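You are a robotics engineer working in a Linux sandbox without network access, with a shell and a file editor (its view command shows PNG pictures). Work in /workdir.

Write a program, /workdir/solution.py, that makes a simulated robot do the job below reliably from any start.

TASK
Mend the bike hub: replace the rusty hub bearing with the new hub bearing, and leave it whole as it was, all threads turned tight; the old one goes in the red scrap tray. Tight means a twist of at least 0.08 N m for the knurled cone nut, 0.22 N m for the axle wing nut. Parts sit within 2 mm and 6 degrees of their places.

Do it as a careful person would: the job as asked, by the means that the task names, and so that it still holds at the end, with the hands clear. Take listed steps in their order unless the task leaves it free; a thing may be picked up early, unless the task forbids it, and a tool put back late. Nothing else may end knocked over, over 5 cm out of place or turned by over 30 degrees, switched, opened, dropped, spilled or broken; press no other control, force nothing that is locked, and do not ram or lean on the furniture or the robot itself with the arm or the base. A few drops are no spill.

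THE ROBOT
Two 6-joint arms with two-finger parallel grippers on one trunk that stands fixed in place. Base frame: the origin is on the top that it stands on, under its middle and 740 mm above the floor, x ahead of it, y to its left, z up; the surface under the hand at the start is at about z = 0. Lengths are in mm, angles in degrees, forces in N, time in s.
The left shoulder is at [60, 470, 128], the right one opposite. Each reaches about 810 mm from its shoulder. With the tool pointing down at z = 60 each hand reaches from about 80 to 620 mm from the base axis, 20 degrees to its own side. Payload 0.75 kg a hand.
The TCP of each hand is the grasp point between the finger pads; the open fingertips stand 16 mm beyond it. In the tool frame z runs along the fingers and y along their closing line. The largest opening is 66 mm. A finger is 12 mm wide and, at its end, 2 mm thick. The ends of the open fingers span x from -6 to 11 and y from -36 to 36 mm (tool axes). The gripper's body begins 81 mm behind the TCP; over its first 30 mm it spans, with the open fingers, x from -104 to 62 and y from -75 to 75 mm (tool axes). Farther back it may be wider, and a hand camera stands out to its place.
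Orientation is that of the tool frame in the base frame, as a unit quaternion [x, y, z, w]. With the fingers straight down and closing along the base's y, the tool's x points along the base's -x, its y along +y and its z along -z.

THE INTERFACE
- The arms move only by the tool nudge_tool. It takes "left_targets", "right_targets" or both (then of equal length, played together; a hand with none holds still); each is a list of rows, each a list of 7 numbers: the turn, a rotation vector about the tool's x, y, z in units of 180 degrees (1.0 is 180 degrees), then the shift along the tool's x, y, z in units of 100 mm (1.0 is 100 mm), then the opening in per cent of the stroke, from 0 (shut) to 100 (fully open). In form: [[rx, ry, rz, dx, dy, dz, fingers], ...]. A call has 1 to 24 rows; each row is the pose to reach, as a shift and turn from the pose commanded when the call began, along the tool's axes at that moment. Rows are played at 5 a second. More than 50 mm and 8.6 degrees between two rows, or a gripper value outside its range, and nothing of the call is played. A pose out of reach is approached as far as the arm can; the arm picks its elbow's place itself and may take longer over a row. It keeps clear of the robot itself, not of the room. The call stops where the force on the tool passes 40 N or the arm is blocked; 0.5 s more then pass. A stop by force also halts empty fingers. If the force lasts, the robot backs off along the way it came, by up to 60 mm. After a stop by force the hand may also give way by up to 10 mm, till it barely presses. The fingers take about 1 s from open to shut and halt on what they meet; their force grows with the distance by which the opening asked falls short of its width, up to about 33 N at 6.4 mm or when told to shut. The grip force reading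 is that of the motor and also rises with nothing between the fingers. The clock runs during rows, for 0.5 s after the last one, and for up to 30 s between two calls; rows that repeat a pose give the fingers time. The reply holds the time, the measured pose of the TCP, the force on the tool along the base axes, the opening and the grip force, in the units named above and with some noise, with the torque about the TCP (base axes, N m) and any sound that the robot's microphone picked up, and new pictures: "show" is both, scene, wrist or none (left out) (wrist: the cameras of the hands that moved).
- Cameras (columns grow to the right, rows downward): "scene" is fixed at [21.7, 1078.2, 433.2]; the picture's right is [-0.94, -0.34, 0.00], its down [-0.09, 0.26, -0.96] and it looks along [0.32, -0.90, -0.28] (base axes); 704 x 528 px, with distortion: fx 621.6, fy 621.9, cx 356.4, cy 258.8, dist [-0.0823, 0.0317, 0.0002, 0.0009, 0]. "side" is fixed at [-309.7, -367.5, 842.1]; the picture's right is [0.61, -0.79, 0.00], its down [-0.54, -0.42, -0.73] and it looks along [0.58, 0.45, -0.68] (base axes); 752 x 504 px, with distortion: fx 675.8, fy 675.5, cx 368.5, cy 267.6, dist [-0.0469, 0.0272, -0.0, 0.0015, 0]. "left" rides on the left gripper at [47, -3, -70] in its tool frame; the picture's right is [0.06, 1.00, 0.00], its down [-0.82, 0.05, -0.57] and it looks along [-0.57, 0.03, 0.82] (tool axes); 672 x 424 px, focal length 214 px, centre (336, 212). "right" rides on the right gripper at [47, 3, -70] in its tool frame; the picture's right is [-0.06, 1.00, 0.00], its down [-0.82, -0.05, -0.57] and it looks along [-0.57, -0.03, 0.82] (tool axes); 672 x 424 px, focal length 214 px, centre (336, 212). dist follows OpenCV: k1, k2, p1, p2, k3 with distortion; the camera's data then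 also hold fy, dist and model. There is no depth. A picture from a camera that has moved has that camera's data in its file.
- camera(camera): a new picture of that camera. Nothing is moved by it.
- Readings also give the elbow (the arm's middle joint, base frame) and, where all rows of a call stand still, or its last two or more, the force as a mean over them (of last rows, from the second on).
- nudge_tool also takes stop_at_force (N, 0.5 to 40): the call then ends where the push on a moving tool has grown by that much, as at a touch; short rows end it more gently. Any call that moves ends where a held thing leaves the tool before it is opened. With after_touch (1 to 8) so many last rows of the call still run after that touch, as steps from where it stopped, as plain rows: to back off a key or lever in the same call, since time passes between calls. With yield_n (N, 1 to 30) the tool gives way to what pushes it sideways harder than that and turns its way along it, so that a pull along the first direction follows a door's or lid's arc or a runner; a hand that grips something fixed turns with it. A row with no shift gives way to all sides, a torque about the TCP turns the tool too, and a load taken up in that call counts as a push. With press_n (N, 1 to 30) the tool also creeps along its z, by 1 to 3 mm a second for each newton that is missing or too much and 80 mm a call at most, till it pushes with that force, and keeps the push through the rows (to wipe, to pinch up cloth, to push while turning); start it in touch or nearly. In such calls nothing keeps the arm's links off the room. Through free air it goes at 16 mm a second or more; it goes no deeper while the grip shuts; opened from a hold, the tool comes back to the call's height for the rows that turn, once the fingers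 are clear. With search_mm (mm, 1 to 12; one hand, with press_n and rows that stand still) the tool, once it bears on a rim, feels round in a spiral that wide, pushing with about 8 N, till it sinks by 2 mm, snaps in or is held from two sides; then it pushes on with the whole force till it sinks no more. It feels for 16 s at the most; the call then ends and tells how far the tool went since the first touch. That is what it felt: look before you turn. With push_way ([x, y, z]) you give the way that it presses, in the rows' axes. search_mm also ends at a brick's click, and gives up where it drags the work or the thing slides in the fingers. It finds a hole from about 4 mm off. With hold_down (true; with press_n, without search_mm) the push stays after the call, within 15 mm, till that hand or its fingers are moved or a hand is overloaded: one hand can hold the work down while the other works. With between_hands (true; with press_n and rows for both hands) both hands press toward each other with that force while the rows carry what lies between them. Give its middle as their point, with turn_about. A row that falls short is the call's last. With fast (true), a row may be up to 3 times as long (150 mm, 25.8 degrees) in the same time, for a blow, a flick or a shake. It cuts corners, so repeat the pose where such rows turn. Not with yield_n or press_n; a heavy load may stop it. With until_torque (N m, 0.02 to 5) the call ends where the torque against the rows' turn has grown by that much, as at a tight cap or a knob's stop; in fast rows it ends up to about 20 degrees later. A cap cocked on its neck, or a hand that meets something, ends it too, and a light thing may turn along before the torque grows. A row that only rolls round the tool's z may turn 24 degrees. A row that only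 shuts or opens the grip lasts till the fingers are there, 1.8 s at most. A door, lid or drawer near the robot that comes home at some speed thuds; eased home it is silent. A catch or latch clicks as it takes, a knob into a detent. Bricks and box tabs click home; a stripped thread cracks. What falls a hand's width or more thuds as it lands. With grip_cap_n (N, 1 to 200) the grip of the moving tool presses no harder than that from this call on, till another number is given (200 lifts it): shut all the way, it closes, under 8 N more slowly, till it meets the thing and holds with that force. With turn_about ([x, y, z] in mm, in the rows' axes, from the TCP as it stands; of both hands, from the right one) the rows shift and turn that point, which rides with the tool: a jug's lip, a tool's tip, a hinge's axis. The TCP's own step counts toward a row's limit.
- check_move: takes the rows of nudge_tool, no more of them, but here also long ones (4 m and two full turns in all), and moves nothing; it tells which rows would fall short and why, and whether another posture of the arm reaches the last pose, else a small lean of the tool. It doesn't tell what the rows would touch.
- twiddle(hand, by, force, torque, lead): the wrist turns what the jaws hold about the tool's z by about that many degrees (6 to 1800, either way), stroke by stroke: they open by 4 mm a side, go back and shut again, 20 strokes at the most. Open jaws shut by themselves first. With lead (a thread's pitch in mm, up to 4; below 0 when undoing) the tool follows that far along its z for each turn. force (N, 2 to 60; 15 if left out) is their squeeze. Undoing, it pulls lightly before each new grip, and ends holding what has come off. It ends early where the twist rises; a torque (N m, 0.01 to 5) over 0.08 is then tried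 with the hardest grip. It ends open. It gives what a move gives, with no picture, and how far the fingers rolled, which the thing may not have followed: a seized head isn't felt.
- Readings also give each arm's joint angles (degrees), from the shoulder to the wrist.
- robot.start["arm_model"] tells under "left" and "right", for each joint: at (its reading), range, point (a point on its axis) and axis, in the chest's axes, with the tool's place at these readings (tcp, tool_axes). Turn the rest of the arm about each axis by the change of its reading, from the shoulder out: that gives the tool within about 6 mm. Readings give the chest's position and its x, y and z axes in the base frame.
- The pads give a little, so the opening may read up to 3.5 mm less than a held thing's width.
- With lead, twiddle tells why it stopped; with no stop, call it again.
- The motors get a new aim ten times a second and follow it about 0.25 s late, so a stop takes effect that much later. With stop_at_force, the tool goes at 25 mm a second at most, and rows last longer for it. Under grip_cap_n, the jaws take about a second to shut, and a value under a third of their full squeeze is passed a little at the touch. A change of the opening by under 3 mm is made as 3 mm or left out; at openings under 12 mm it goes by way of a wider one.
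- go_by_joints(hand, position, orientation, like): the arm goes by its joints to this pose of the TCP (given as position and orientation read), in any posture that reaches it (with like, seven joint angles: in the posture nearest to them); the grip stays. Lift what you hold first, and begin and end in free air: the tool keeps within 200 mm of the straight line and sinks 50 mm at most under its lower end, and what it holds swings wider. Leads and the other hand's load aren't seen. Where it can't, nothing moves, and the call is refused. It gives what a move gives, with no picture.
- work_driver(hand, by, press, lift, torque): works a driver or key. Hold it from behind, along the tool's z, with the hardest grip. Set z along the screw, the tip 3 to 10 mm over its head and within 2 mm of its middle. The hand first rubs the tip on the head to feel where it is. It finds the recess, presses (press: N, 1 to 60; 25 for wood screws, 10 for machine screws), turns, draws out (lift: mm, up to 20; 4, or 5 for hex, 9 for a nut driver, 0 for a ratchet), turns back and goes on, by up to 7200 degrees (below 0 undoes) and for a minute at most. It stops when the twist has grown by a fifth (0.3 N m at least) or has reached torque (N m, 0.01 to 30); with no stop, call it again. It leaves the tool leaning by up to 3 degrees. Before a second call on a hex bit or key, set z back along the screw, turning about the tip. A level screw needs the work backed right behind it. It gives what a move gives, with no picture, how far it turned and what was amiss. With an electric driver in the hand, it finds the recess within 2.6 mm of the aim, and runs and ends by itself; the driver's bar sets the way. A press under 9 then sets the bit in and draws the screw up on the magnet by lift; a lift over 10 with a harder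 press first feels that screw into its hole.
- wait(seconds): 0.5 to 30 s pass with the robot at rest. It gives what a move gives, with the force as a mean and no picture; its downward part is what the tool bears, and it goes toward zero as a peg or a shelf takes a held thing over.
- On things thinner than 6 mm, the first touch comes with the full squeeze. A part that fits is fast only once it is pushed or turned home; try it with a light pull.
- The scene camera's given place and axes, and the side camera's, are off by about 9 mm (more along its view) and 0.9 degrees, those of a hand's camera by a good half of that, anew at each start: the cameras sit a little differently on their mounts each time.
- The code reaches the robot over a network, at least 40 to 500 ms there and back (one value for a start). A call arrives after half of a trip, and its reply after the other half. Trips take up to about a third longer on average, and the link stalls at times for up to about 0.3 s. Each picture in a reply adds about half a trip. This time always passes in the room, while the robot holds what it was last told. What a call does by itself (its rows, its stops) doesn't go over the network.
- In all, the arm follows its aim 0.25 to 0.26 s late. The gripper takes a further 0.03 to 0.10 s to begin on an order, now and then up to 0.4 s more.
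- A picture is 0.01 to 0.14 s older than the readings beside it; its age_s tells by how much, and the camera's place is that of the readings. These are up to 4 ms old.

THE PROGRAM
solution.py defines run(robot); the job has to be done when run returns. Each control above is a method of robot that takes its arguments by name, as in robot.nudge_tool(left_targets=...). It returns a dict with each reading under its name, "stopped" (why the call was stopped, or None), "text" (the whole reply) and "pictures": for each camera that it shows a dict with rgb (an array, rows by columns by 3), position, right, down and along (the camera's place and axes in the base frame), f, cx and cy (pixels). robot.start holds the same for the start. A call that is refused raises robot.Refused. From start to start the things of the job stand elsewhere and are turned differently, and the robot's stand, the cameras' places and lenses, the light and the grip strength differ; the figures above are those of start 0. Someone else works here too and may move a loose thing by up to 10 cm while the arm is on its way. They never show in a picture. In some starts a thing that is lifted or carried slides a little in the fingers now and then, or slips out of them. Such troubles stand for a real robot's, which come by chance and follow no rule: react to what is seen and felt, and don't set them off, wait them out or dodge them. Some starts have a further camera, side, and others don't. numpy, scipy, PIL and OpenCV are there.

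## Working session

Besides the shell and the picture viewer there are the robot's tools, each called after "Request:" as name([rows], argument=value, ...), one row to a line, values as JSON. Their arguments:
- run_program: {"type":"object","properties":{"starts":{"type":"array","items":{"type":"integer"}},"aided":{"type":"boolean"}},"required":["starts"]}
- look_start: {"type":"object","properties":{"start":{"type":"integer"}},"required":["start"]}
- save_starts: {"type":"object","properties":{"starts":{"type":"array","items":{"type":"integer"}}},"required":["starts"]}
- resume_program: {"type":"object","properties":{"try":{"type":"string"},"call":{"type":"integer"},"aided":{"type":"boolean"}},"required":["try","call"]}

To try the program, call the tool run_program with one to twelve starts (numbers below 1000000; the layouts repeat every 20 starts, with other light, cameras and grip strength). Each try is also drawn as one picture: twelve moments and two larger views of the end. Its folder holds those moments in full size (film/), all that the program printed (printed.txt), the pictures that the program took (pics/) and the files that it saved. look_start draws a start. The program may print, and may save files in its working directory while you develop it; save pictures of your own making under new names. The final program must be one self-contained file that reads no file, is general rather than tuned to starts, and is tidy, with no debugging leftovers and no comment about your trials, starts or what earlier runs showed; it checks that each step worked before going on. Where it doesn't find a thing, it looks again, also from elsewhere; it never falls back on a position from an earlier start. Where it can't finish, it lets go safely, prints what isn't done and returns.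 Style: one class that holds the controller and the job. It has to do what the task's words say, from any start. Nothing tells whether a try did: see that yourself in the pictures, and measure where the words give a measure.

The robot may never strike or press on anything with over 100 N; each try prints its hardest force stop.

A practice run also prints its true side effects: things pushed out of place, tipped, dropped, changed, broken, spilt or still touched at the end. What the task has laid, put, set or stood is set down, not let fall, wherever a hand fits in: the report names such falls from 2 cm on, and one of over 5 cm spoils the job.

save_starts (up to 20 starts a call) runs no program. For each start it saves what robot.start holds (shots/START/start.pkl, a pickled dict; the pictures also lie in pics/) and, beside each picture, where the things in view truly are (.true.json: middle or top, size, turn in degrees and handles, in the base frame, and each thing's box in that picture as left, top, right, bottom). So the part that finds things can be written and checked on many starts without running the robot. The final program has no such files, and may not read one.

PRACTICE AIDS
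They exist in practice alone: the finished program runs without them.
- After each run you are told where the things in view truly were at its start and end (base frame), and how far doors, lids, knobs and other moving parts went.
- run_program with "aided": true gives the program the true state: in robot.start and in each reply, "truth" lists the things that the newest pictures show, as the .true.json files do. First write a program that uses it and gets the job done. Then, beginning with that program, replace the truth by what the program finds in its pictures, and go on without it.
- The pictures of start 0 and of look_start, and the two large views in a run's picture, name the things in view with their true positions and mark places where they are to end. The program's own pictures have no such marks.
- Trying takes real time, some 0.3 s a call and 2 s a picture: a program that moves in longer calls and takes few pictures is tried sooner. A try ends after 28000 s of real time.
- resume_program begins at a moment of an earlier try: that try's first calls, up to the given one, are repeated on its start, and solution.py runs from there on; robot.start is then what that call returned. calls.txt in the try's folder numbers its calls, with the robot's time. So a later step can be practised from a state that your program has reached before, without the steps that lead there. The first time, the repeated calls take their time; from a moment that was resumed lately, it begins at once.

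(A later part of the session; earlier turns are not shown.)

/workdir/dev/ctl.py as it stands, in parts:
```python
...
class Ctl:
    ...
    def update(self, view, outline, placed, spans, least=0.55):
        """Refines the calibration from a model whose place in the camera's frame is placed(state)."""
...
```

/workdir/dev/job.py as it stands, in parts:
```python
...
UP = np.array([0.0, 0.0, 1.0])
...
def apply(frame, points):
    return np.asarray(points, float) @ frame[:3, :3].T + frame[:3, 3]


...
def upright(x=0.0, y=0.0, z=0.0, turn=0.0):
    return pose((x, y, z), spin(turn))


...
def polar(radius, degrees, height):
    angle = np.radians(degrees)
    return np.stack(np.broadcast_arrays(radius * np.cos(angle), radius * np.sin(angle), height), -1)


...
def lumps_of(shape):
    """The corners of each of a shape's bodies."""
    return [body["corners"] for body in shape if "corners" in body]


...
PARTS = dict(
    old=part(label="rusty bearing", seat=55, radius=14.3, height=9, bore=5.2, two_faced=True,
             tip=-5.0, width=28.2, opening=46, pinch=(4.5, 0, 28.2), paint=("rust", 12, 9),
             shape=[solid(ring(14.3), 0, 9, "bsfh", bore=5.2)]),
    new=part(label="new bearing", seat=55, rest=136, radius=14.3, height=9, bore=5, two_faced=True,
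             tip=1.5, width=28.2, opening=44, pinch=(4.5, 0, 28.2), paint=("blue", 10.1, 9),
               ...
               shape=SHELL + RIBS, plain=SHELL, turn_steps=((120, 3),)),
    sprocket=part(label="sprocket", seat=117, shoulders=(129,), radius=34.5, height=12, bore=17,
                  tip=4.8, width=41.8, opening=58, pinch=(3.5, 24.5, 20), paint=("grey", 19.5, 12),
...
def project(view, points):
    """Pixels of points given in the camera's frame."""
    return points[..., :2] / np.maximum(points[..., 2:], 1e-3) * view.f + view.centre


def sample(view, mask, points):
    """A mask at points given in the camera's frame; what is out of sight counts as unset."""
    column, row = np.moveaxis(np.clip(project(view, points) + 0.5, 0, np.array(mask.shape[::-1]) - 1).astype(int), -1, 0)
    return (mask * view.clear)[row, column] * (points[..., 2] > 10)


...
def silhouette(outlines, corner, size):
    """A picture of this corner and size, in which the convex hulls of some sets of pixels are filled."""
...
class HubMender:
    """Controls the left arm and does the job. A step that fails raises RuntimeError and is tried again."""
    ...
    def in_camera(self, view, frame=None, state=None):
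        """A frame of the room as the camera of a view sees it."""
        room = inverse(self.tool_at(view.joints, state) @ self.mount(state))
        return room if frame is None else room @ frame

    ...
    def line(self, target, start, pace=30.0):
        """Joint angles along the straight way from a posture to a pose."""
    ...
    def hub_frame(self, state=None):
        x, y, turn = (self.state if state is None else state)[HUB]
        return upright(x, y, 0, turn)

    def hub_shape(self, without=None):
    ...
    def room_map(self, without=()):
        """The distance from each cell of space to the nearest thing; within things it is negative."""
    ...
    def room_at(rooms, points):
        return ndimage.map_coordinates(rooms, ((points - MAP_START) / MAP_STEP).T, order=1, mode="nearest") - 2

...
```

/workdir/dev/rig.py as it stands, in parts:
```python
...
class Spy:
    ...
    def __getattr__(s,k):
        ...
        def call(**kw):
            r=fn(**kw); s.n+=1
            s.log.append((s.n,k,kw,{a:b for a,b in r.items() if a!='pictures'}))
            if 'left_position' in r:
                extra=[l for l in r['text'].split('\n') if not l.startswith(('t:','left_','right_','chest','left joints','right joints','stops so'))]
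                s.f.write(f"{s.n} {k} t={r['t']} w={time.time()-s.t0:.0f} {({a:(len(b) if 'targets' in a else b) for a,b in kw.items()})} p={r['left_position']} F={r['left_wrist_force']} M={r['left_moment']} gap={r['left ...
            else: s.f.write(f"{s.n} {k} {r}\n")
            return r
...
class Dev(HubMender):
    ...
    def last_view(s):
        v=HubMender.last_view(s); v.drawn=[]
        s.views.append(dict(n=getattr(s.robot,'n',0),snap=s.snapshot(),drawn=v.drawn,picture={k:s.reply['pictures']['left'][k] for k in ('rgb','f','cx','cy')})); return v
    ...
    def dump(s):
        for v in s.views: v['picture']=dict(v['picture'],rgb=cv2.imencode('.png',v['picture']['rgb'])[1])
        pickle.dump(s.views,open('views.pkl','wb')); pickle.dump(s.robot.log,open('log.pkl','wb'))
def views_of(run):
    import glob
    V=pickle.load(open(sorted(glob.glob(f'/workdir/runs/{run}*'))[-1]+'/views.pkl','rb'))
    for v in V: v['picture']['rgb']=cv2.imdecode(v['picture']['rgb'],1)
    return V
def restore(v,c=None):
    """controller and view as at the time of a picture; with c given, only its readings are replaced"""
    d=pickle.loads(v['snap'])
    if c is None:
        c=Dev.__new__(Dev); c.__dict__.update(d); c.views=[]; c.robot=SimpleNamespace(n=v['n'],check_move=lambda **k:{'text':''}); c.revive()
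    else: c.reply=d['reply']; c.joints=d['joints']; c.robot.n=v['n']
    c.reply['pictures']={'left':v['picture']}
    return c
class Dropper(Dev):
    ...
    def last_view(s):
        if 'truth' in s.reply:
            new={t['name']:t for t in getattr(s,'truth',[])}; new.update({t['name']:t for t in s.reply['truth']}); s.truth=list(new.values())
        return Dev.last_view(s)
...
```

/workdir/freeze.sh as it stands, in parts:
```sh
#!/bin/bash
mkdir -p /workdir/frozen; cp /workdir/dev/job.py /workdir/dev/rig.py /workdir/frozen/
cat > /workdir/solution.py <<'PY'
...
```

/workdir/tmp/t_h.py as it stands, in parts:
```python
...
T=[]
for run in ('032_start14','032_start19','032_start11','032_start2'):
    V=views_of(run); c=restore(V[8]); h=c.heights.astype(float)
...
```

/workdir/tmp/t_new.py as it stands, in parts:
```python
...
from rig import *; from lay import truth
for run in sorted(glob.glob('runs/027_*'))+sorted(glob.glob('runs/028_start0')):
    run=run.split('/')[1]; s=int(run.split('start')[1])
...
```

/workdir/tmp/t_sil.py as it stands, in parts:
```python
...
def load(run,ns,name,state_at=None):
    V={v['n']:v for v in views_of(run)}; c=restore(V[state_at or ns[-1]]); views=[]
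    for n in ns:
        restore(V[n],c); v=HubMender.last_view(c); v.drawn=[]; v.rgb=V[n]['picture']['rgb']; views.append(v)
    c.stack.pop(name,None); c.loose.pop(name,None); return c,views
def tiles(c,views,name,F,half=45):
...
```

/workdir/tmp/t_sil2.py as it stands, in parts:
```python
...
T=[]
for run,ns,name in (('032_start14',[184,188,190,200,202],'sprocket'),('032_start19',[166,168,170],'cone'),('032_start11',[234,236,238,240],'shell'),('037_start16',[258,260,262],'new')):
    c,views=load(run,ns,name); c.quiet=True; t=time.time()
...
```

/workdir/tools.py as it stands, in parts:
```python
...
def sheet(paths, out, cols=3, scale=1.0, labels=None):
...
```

```bash
cd /workdir; python3 - <<'EOF'
import sys; sys.path.insert(0,'dev')
from rig import *
for r,a,b in (('038_start5',85,125),('038_start5',257,335),('038_start13',87,126),('038_start0',107,252),('038_start0',412,652),('038_start5',788,818)):
    print(r,[v['n'] for v in views_of(r) if a<v['n']<=b])
EOF
sed -n '/\[257\] TROUBLE/,/\[333\] TROUBLE/p' runs/038_start5/notes.txt | grep silh | cut -c1-100;  sed -n '/\[85\] TROUBLE/,/\[124\] TROUBLE/p' runs/038_start5/notes.txt | grep silh | cut -c1-100
```

```text
038_start5 [89, 91, 93, 96, 99, 101, 103, 105, 107, 111, 115, 117, 119, 122, 124]
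038_start5 [261, 263, 266, 268, 270, 272, 274, 277, 280, 283, 287, 290, 293, 296, 298, 300, 304, 308, 310, 312, 314, 317, 320, 323, 327, 330, 333]
038_start13 [91, 93, 96, 98, 100, 103, 106, 108, 111, 113, 115, 119, 123, 125]
038_start0 [112, 114, 116, 119, 121, 124, 127, 130, 132, 135, 137, 139, 143, 147, 149, 151, 153, 156, 251]
038_start0 [416, 418, 420, 423, 425, 428, 431, 434, 437, 620, 622, 624, 628, 632, 634, 638, 642, 646, 649, 652]
038_start5 [792, 794, 797, 799, 801, 803, 805, 807, 811, 815, 817]
[270] silhouette spacer [341.94 144.03   0.09] 77.06 [0.37]
[270] silhouette spacer [335.86 193.83   8.8 ] 69.57 [0.4]
[270] silhouette spacer [ 380.77 -206.49    7.7 ] 51.54 [0.03]
[270] silhouette spacer [474.89 400.52  -8.88] 54.04 [0.55]
[270] silhouette spacer [475.39 403.39  -9.35] 54.04 [0.55]
[270] silhouette spacer [450.66 313.47  27.06] 54.00 [0.49]
[274] silhouette spacer [472.12 316.28   1.83] 41.00 [0.53]
[283] silhouette spacer [335.73 192.84  10.07] 51.50 [0.32]
[293] silhouette spacer [341.55 146.59  -1.25] 74.51 [0.18]
[310] silhouette spacer [341.8  145.64   0.71] 77.02 [0.28]
[310] silhouette spacer [399.73 -72.62  -0.76] 66.50 [0.1]
[310] silhouette spacer [335.83 194.32  10.69] 69.57 [0.31]
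[310] silhouette spacer [448.16 379.08  27.51] 54.00 [0.38]
[310] silhouette spacer [ 378.67 -210.28    2.21] 57.45 [-0.07]
[310] silhouette spacer [ 319.07 -178.45    6.39] 72.52 [0.05]
[314] silhouette spacer [426.09 369.02  39.38] 38.50 [0.05]
[323] silhouette spacer [337.85 196.88  13.66] 58.33 [0.29]
[333] silhouette spacer [341.46 146.13   0.02] 74.50 [0.21]
[93] silhouette wing [233.11 326.24  18.96] 48.46 [0.49 0.57]
[93] silhouette wing [46.95 13.79 17.29] 61.71 [0.5  0.32]
[93] silhouette wing [466.99 258.96  10.87] 71.42 [0.47 0.33]
[93] silhouette wing [246.67 244.03 115.37] 58.36 [ 0.02 -0.02]
[93] silhouette wing [ 37.52 -14.01   9.51] 56.74 [0.42 0.3 ]
[93] silhouette wing [477.06 251.82  18.02] 77.05 [0.39 0.45]
[101] silhouette wing [235.38 325.47  13.56] 3.38 [0.38 0.27]
[117] silhouette wing [468.48 258.09   9.32] 63.27 [0.43 0.37]
[117] silhouette wing [ 31.57 -28.44   7.83] 80.51 [0.28 0.28]
[117] silhouette wing [19.28 38.13 10.94] 65.40 [0.37 0.39]
[117] silhouette wing [18.58 29.09  0.52] 100.48 [0.32 0.28]
[117] silhouette wing [233.38 326.52  19.21] 53.53 [0.45 0.57]
[117] silhouette wing [342.85 149.7   -1.76] 72.43 [0.14 0.08]
[124] silhouette wing [237.3  325.97  11.28] 5.64 [0.4  0.27]
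```

```bash
cd /workdir; cat > tmp/t_ev.py <<'EOF'
import sys; sys.path.insert(0,'/workdir/tmp')
from t_sil import *
T=[]
for run,ns,name,p in (('038_start5',[266,268,270,277,280,283],'spacer',(335,194,0)),('038_start5',[89,91,96,99,101],'wing',(236,325,0)),('038_start0',[418,420,423,425],'spacer',(365,150,0)),('038_start0',[112,114,116,119],'wing',(292,8,0)),('038_start13',[100,103,106,108,111],'wing',(160,391,0))):
    c,views=load(run,ns,name); T+=tiles(c,views,name,upright(*p),32)
sheet(T,'tmp/a.png',8)
EOF
python3 tmp/t_ev.py
```

```text
(no output)
```

View /workdir/tmp/a.png

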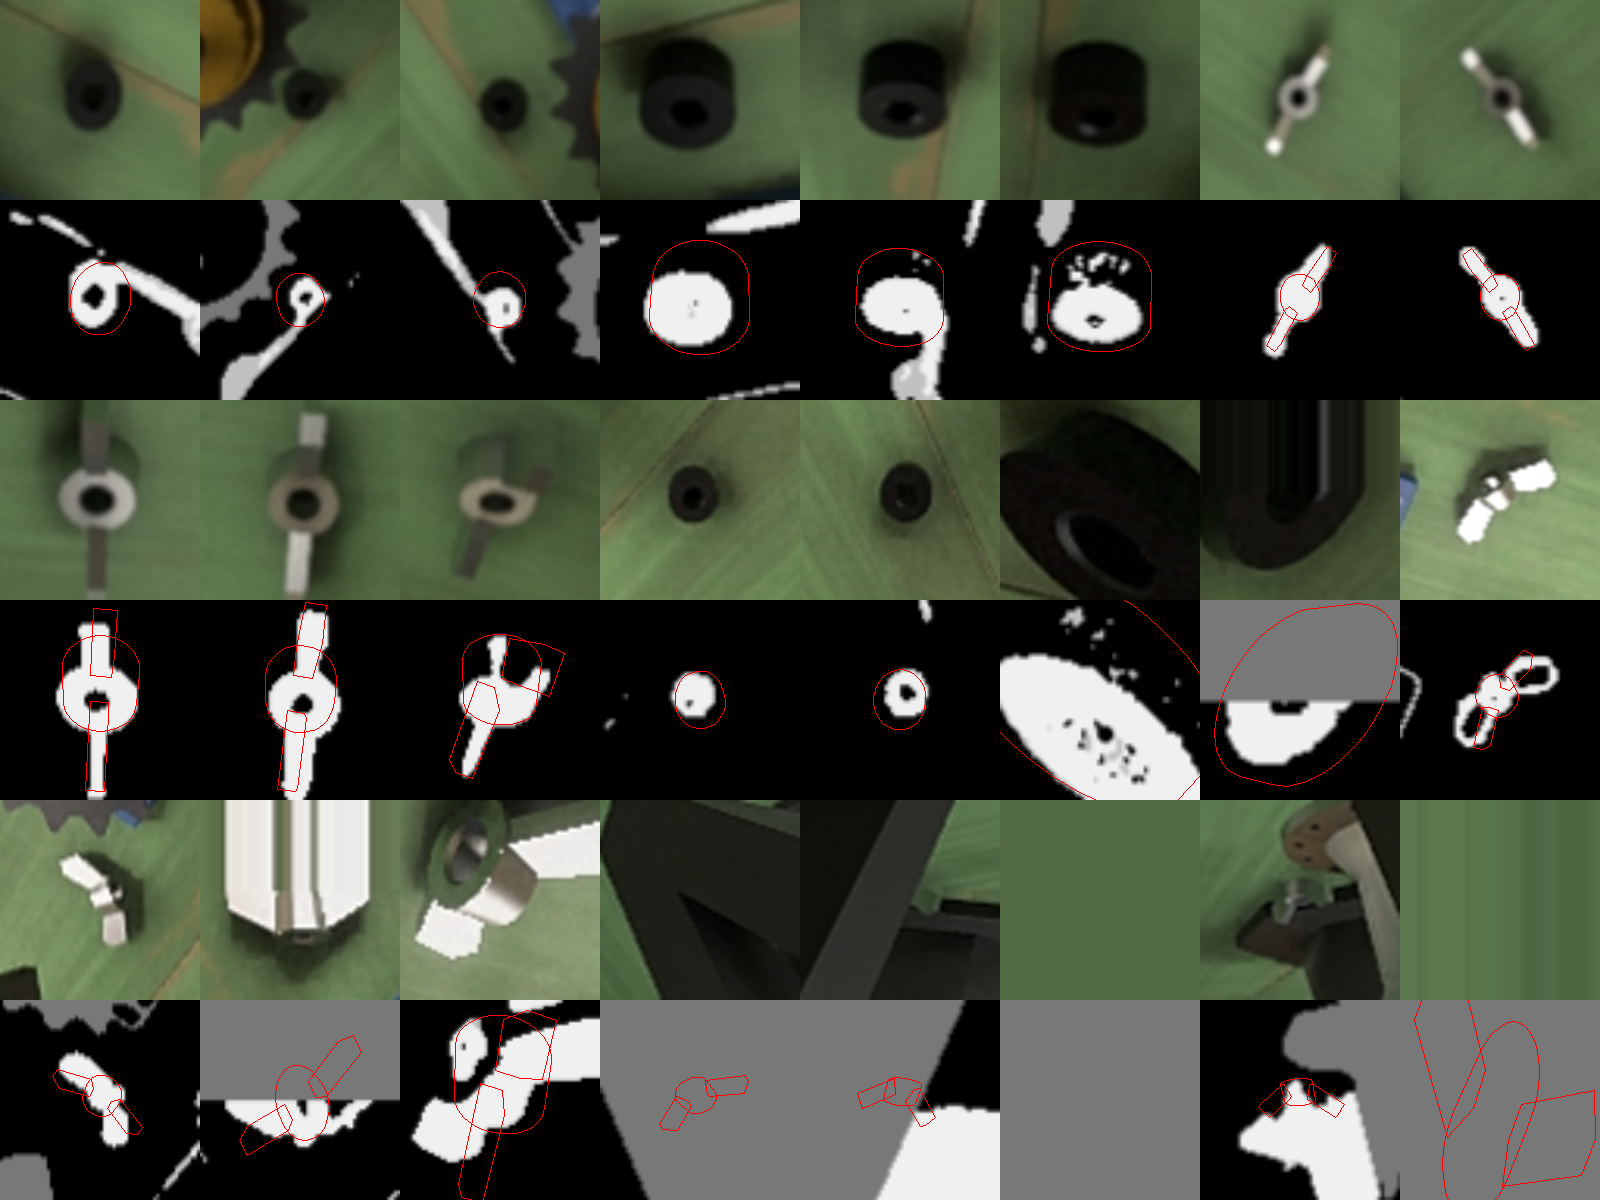

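```bash
cd /workdir; cat > tmp/t_st.py <<'EOF'
import sys,glob; sys.path.insert(0,'/workdir/dev')
from rig import *; from tools import sheet
def feats(rgb):
    level=np.log(cv2.GaussianBlur(rgb.astype(np.float32),(0,0),0.8)+6)
    r,b=level[...,1]-level[...,0],level[...,1]-level[...,2]; g=(r>0.08)&(b>0.2)
    return np.dstack([r-np.median(r[g]),b-np.median(b[g]),level[...,1]-np.median(level[...,1][g])]),(np.median(r[g]),np.median(b[g]),np.median(rgb[...,1][g]))
D={k:[] for k in ('table','spacer','sprocket','wing','shell','cone','old','new')}
for run in ['032_start11','032_start14','032_start19','032_start2','032_start3','037_start6','037_start16','037_start17','028_start0','038_start5']:
    V=views_of(run); info=None
    for v in V[8::2]:
        c=restore.__wrapped__(v) if hasattr(restore,'__wrapped__') else None
        d=pickle.loads(v['snap']); c=Dev.__new__(Dev); c.__dict__.update(d); c.reply['pictures']={'left':v['picture']}
        if c.heights is None or c.held or len(c.loose)<2: continue
        w=HubMender.last_view(c); F,info=feats(v['picture']['rgb']); allm=np.zeros(w.clear.shape,bool)
        for name,fr in list(c.loose.items())+[('hub',c.hub_frame())]:
            lumps=[apply(c.in_camera(w,fr),l) for l in (PARTS[name].lumps if name!='hub' else lumps_of(c.hub_shape()))]
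            if min(l[:,2].min() for l in lumps)<20: allm|=True; continue
            m=silhouette([project(w,l) for l in lumps],0,w.clear.shape[::-1])>0.5; allm|=cv2.dilate(m.astype(np.uint8),np.ones((5,5)))>0
            if name=='hub' or c.failures: continue
            if np.linalg.norm(c.in_camera(w,fr)[:3,3])>220: continue
            ends=[project(w,apply(c.in_camera(w,fr),polar(PARTS[name].bore,np.arange(0,360,20),z))) for z in (0,PARTS[name].paint[2])]
            m&=~(silhouette(ends[:1],0,w.clear.shape[::-1])*silhouette(ends[1:],0,w.clear.shape[::-1])>0.5)
            m=(cv2.erode(m.astype(np.uint8),np.ones((5,5)))>0)&w.clear
            if m.sum()>30: D[name].append(F[m][np.random.randint(m.sum(),size=300)])
        P=np.c_[np.random.uniform((100,0),(330,330),(1500,2)),np.zeros(1500)]; P=P[c.room_at(c.room_map(),P+UP*3)>25] if 0 else P[np.hypot(*P[:,:2].T)>130]
        s=apply(c.in_camera(w),P); ok=sample(w,~allm&~w.colours['red'],s)>0; px=project(w,s[ok]).round().astype(int); D['table'].append(F[px[:,1],px[:,0]])
    print(run,np.round(info,2))
T=[]
for k,v in D.items():
    X=np.vstack(v); ims=[]
    for a,b,ra,rb in ((0,1,(-1,.5),(-1,1)),(0,2,(-1,.5),(-3,1.5)),(1,2,(-1,1),(-3,1.5))):
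        H=np.histogram2d(X[:,b],X[:,a],(66,66),(rb,ra))[0][::-1]; im=cv2.applyColorMap((np.log1p(H/H.max()*300)/np.log(301)*255).astype(np.uint8),cv2.COLORMAP_INFERNO); im=cv2.resize(im,(198,198),interpolation=0)
        for t in np.arange(-3,2,.5):
            x=int((t-ra[0])/(ra[1]-ra[0])*198); y=198-int((t-rb[0])/(rb[1]-rb[0])*198); col=(200,200,200) if t==0 else (70,70,70)
            cv2.line(im,(x,0),(x,198),col); cv2.line(im,(0,y),(198,y),col)
        ims.append(im)
    im=np.vstack(ims); cv2.putText(im,k,(3,14),0,.5,(255,255,255)); T.append(im)
sheet(T,'tmp/a.png',8); pickle.dump(D,open('tmp/stats.pkl','wb'))
EOF
time python3 tmp/t_st.py
```

```text
032_start11 [  0.25   0.34 114.  ]
032_start14 [  0.22   0.34 135.  ]
032_start19 [  0.21   0.4  114.  ]
032_start2 [  0.17   0.41 102.  ]
032_start3 [  0.16   0.41 122.  ]
037_start6 [ 0.23  0.32 99.  ]
037_start16 [  0.21   0.44 105.  ]
037_start17 [  0.19   0.37 132.  ]Traceback (most recent call last):
  File "/workdir/tmp/t_st.py", line 19, in <module>
    if name=='hub' or c.failures: continue
                      ^^^^^^^^^^
AttributeError: 'Dev' object has no attribute 'failures'

real	0m13.183s
user	0m12.730s
sys	0m0.463s
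```

View /workdir/tmp/a.png

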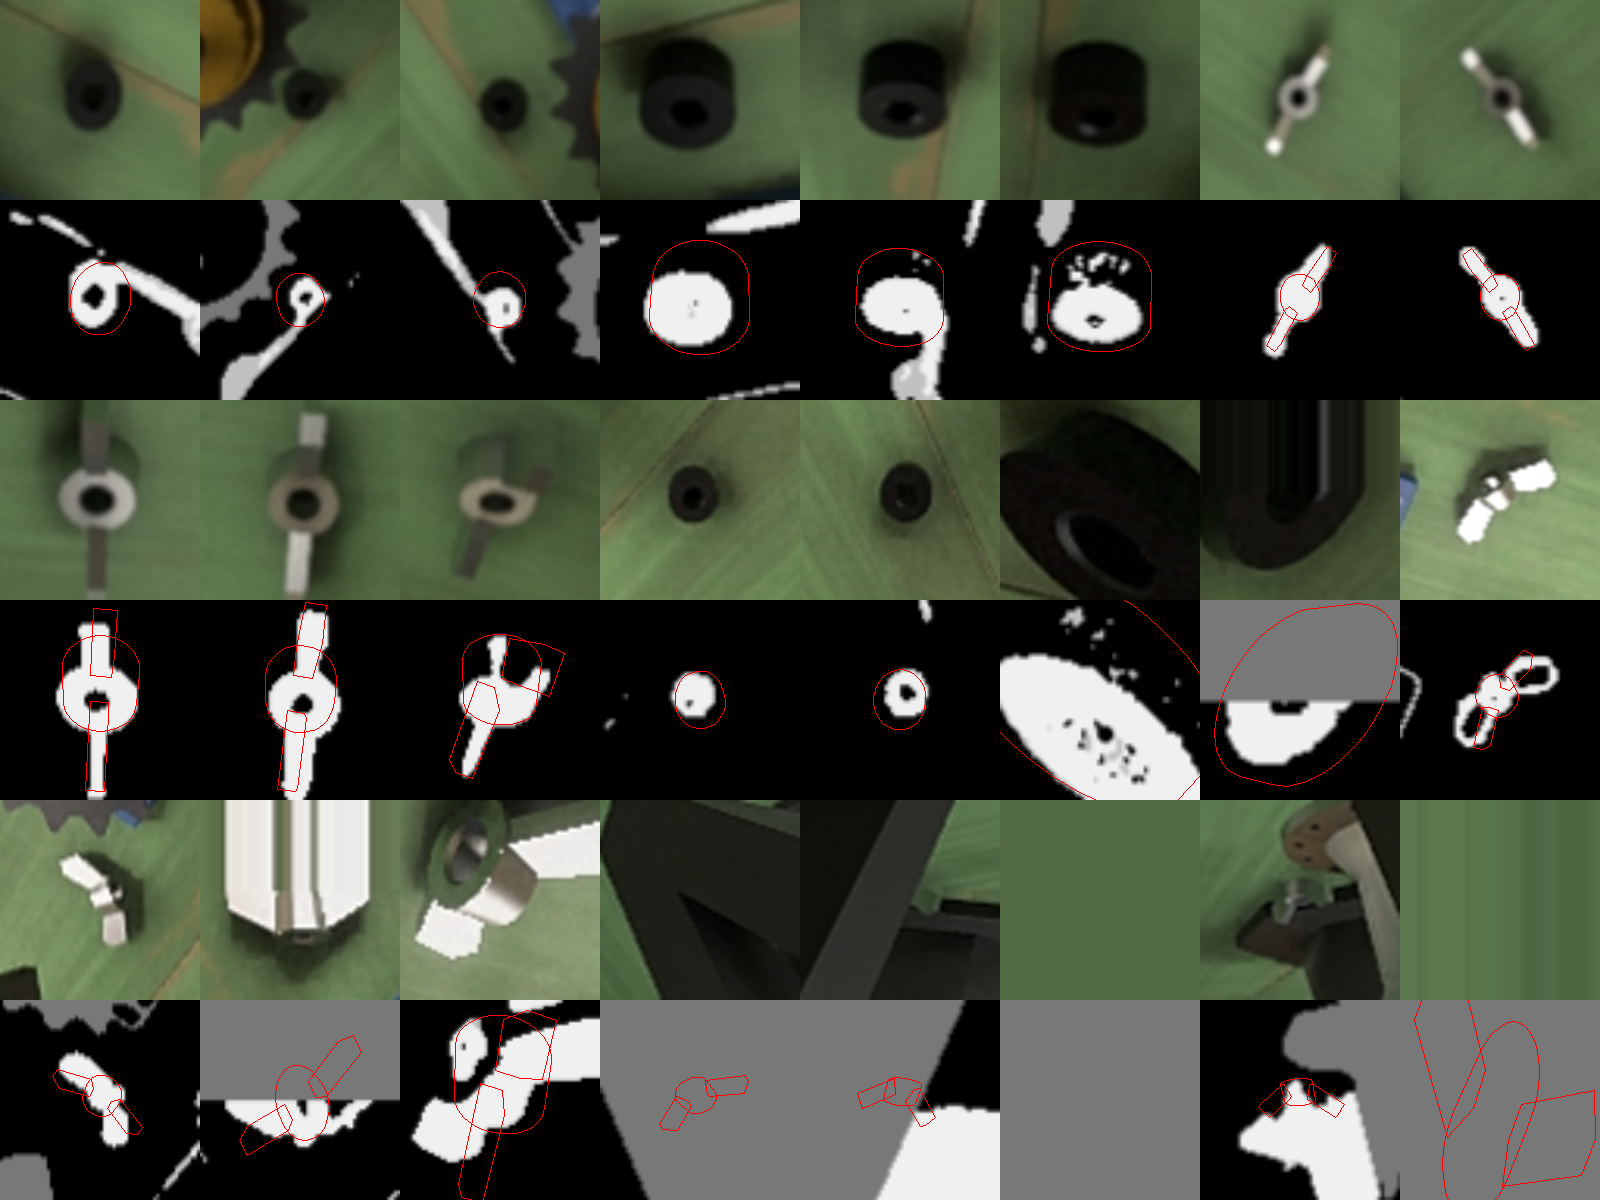

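```bash
cd /workdir; sed -i "s/'028_start0',//" tmp/t_st.py; python3 tmp/t_st.py >/dev/null && echo ok
```

```text
ok
```

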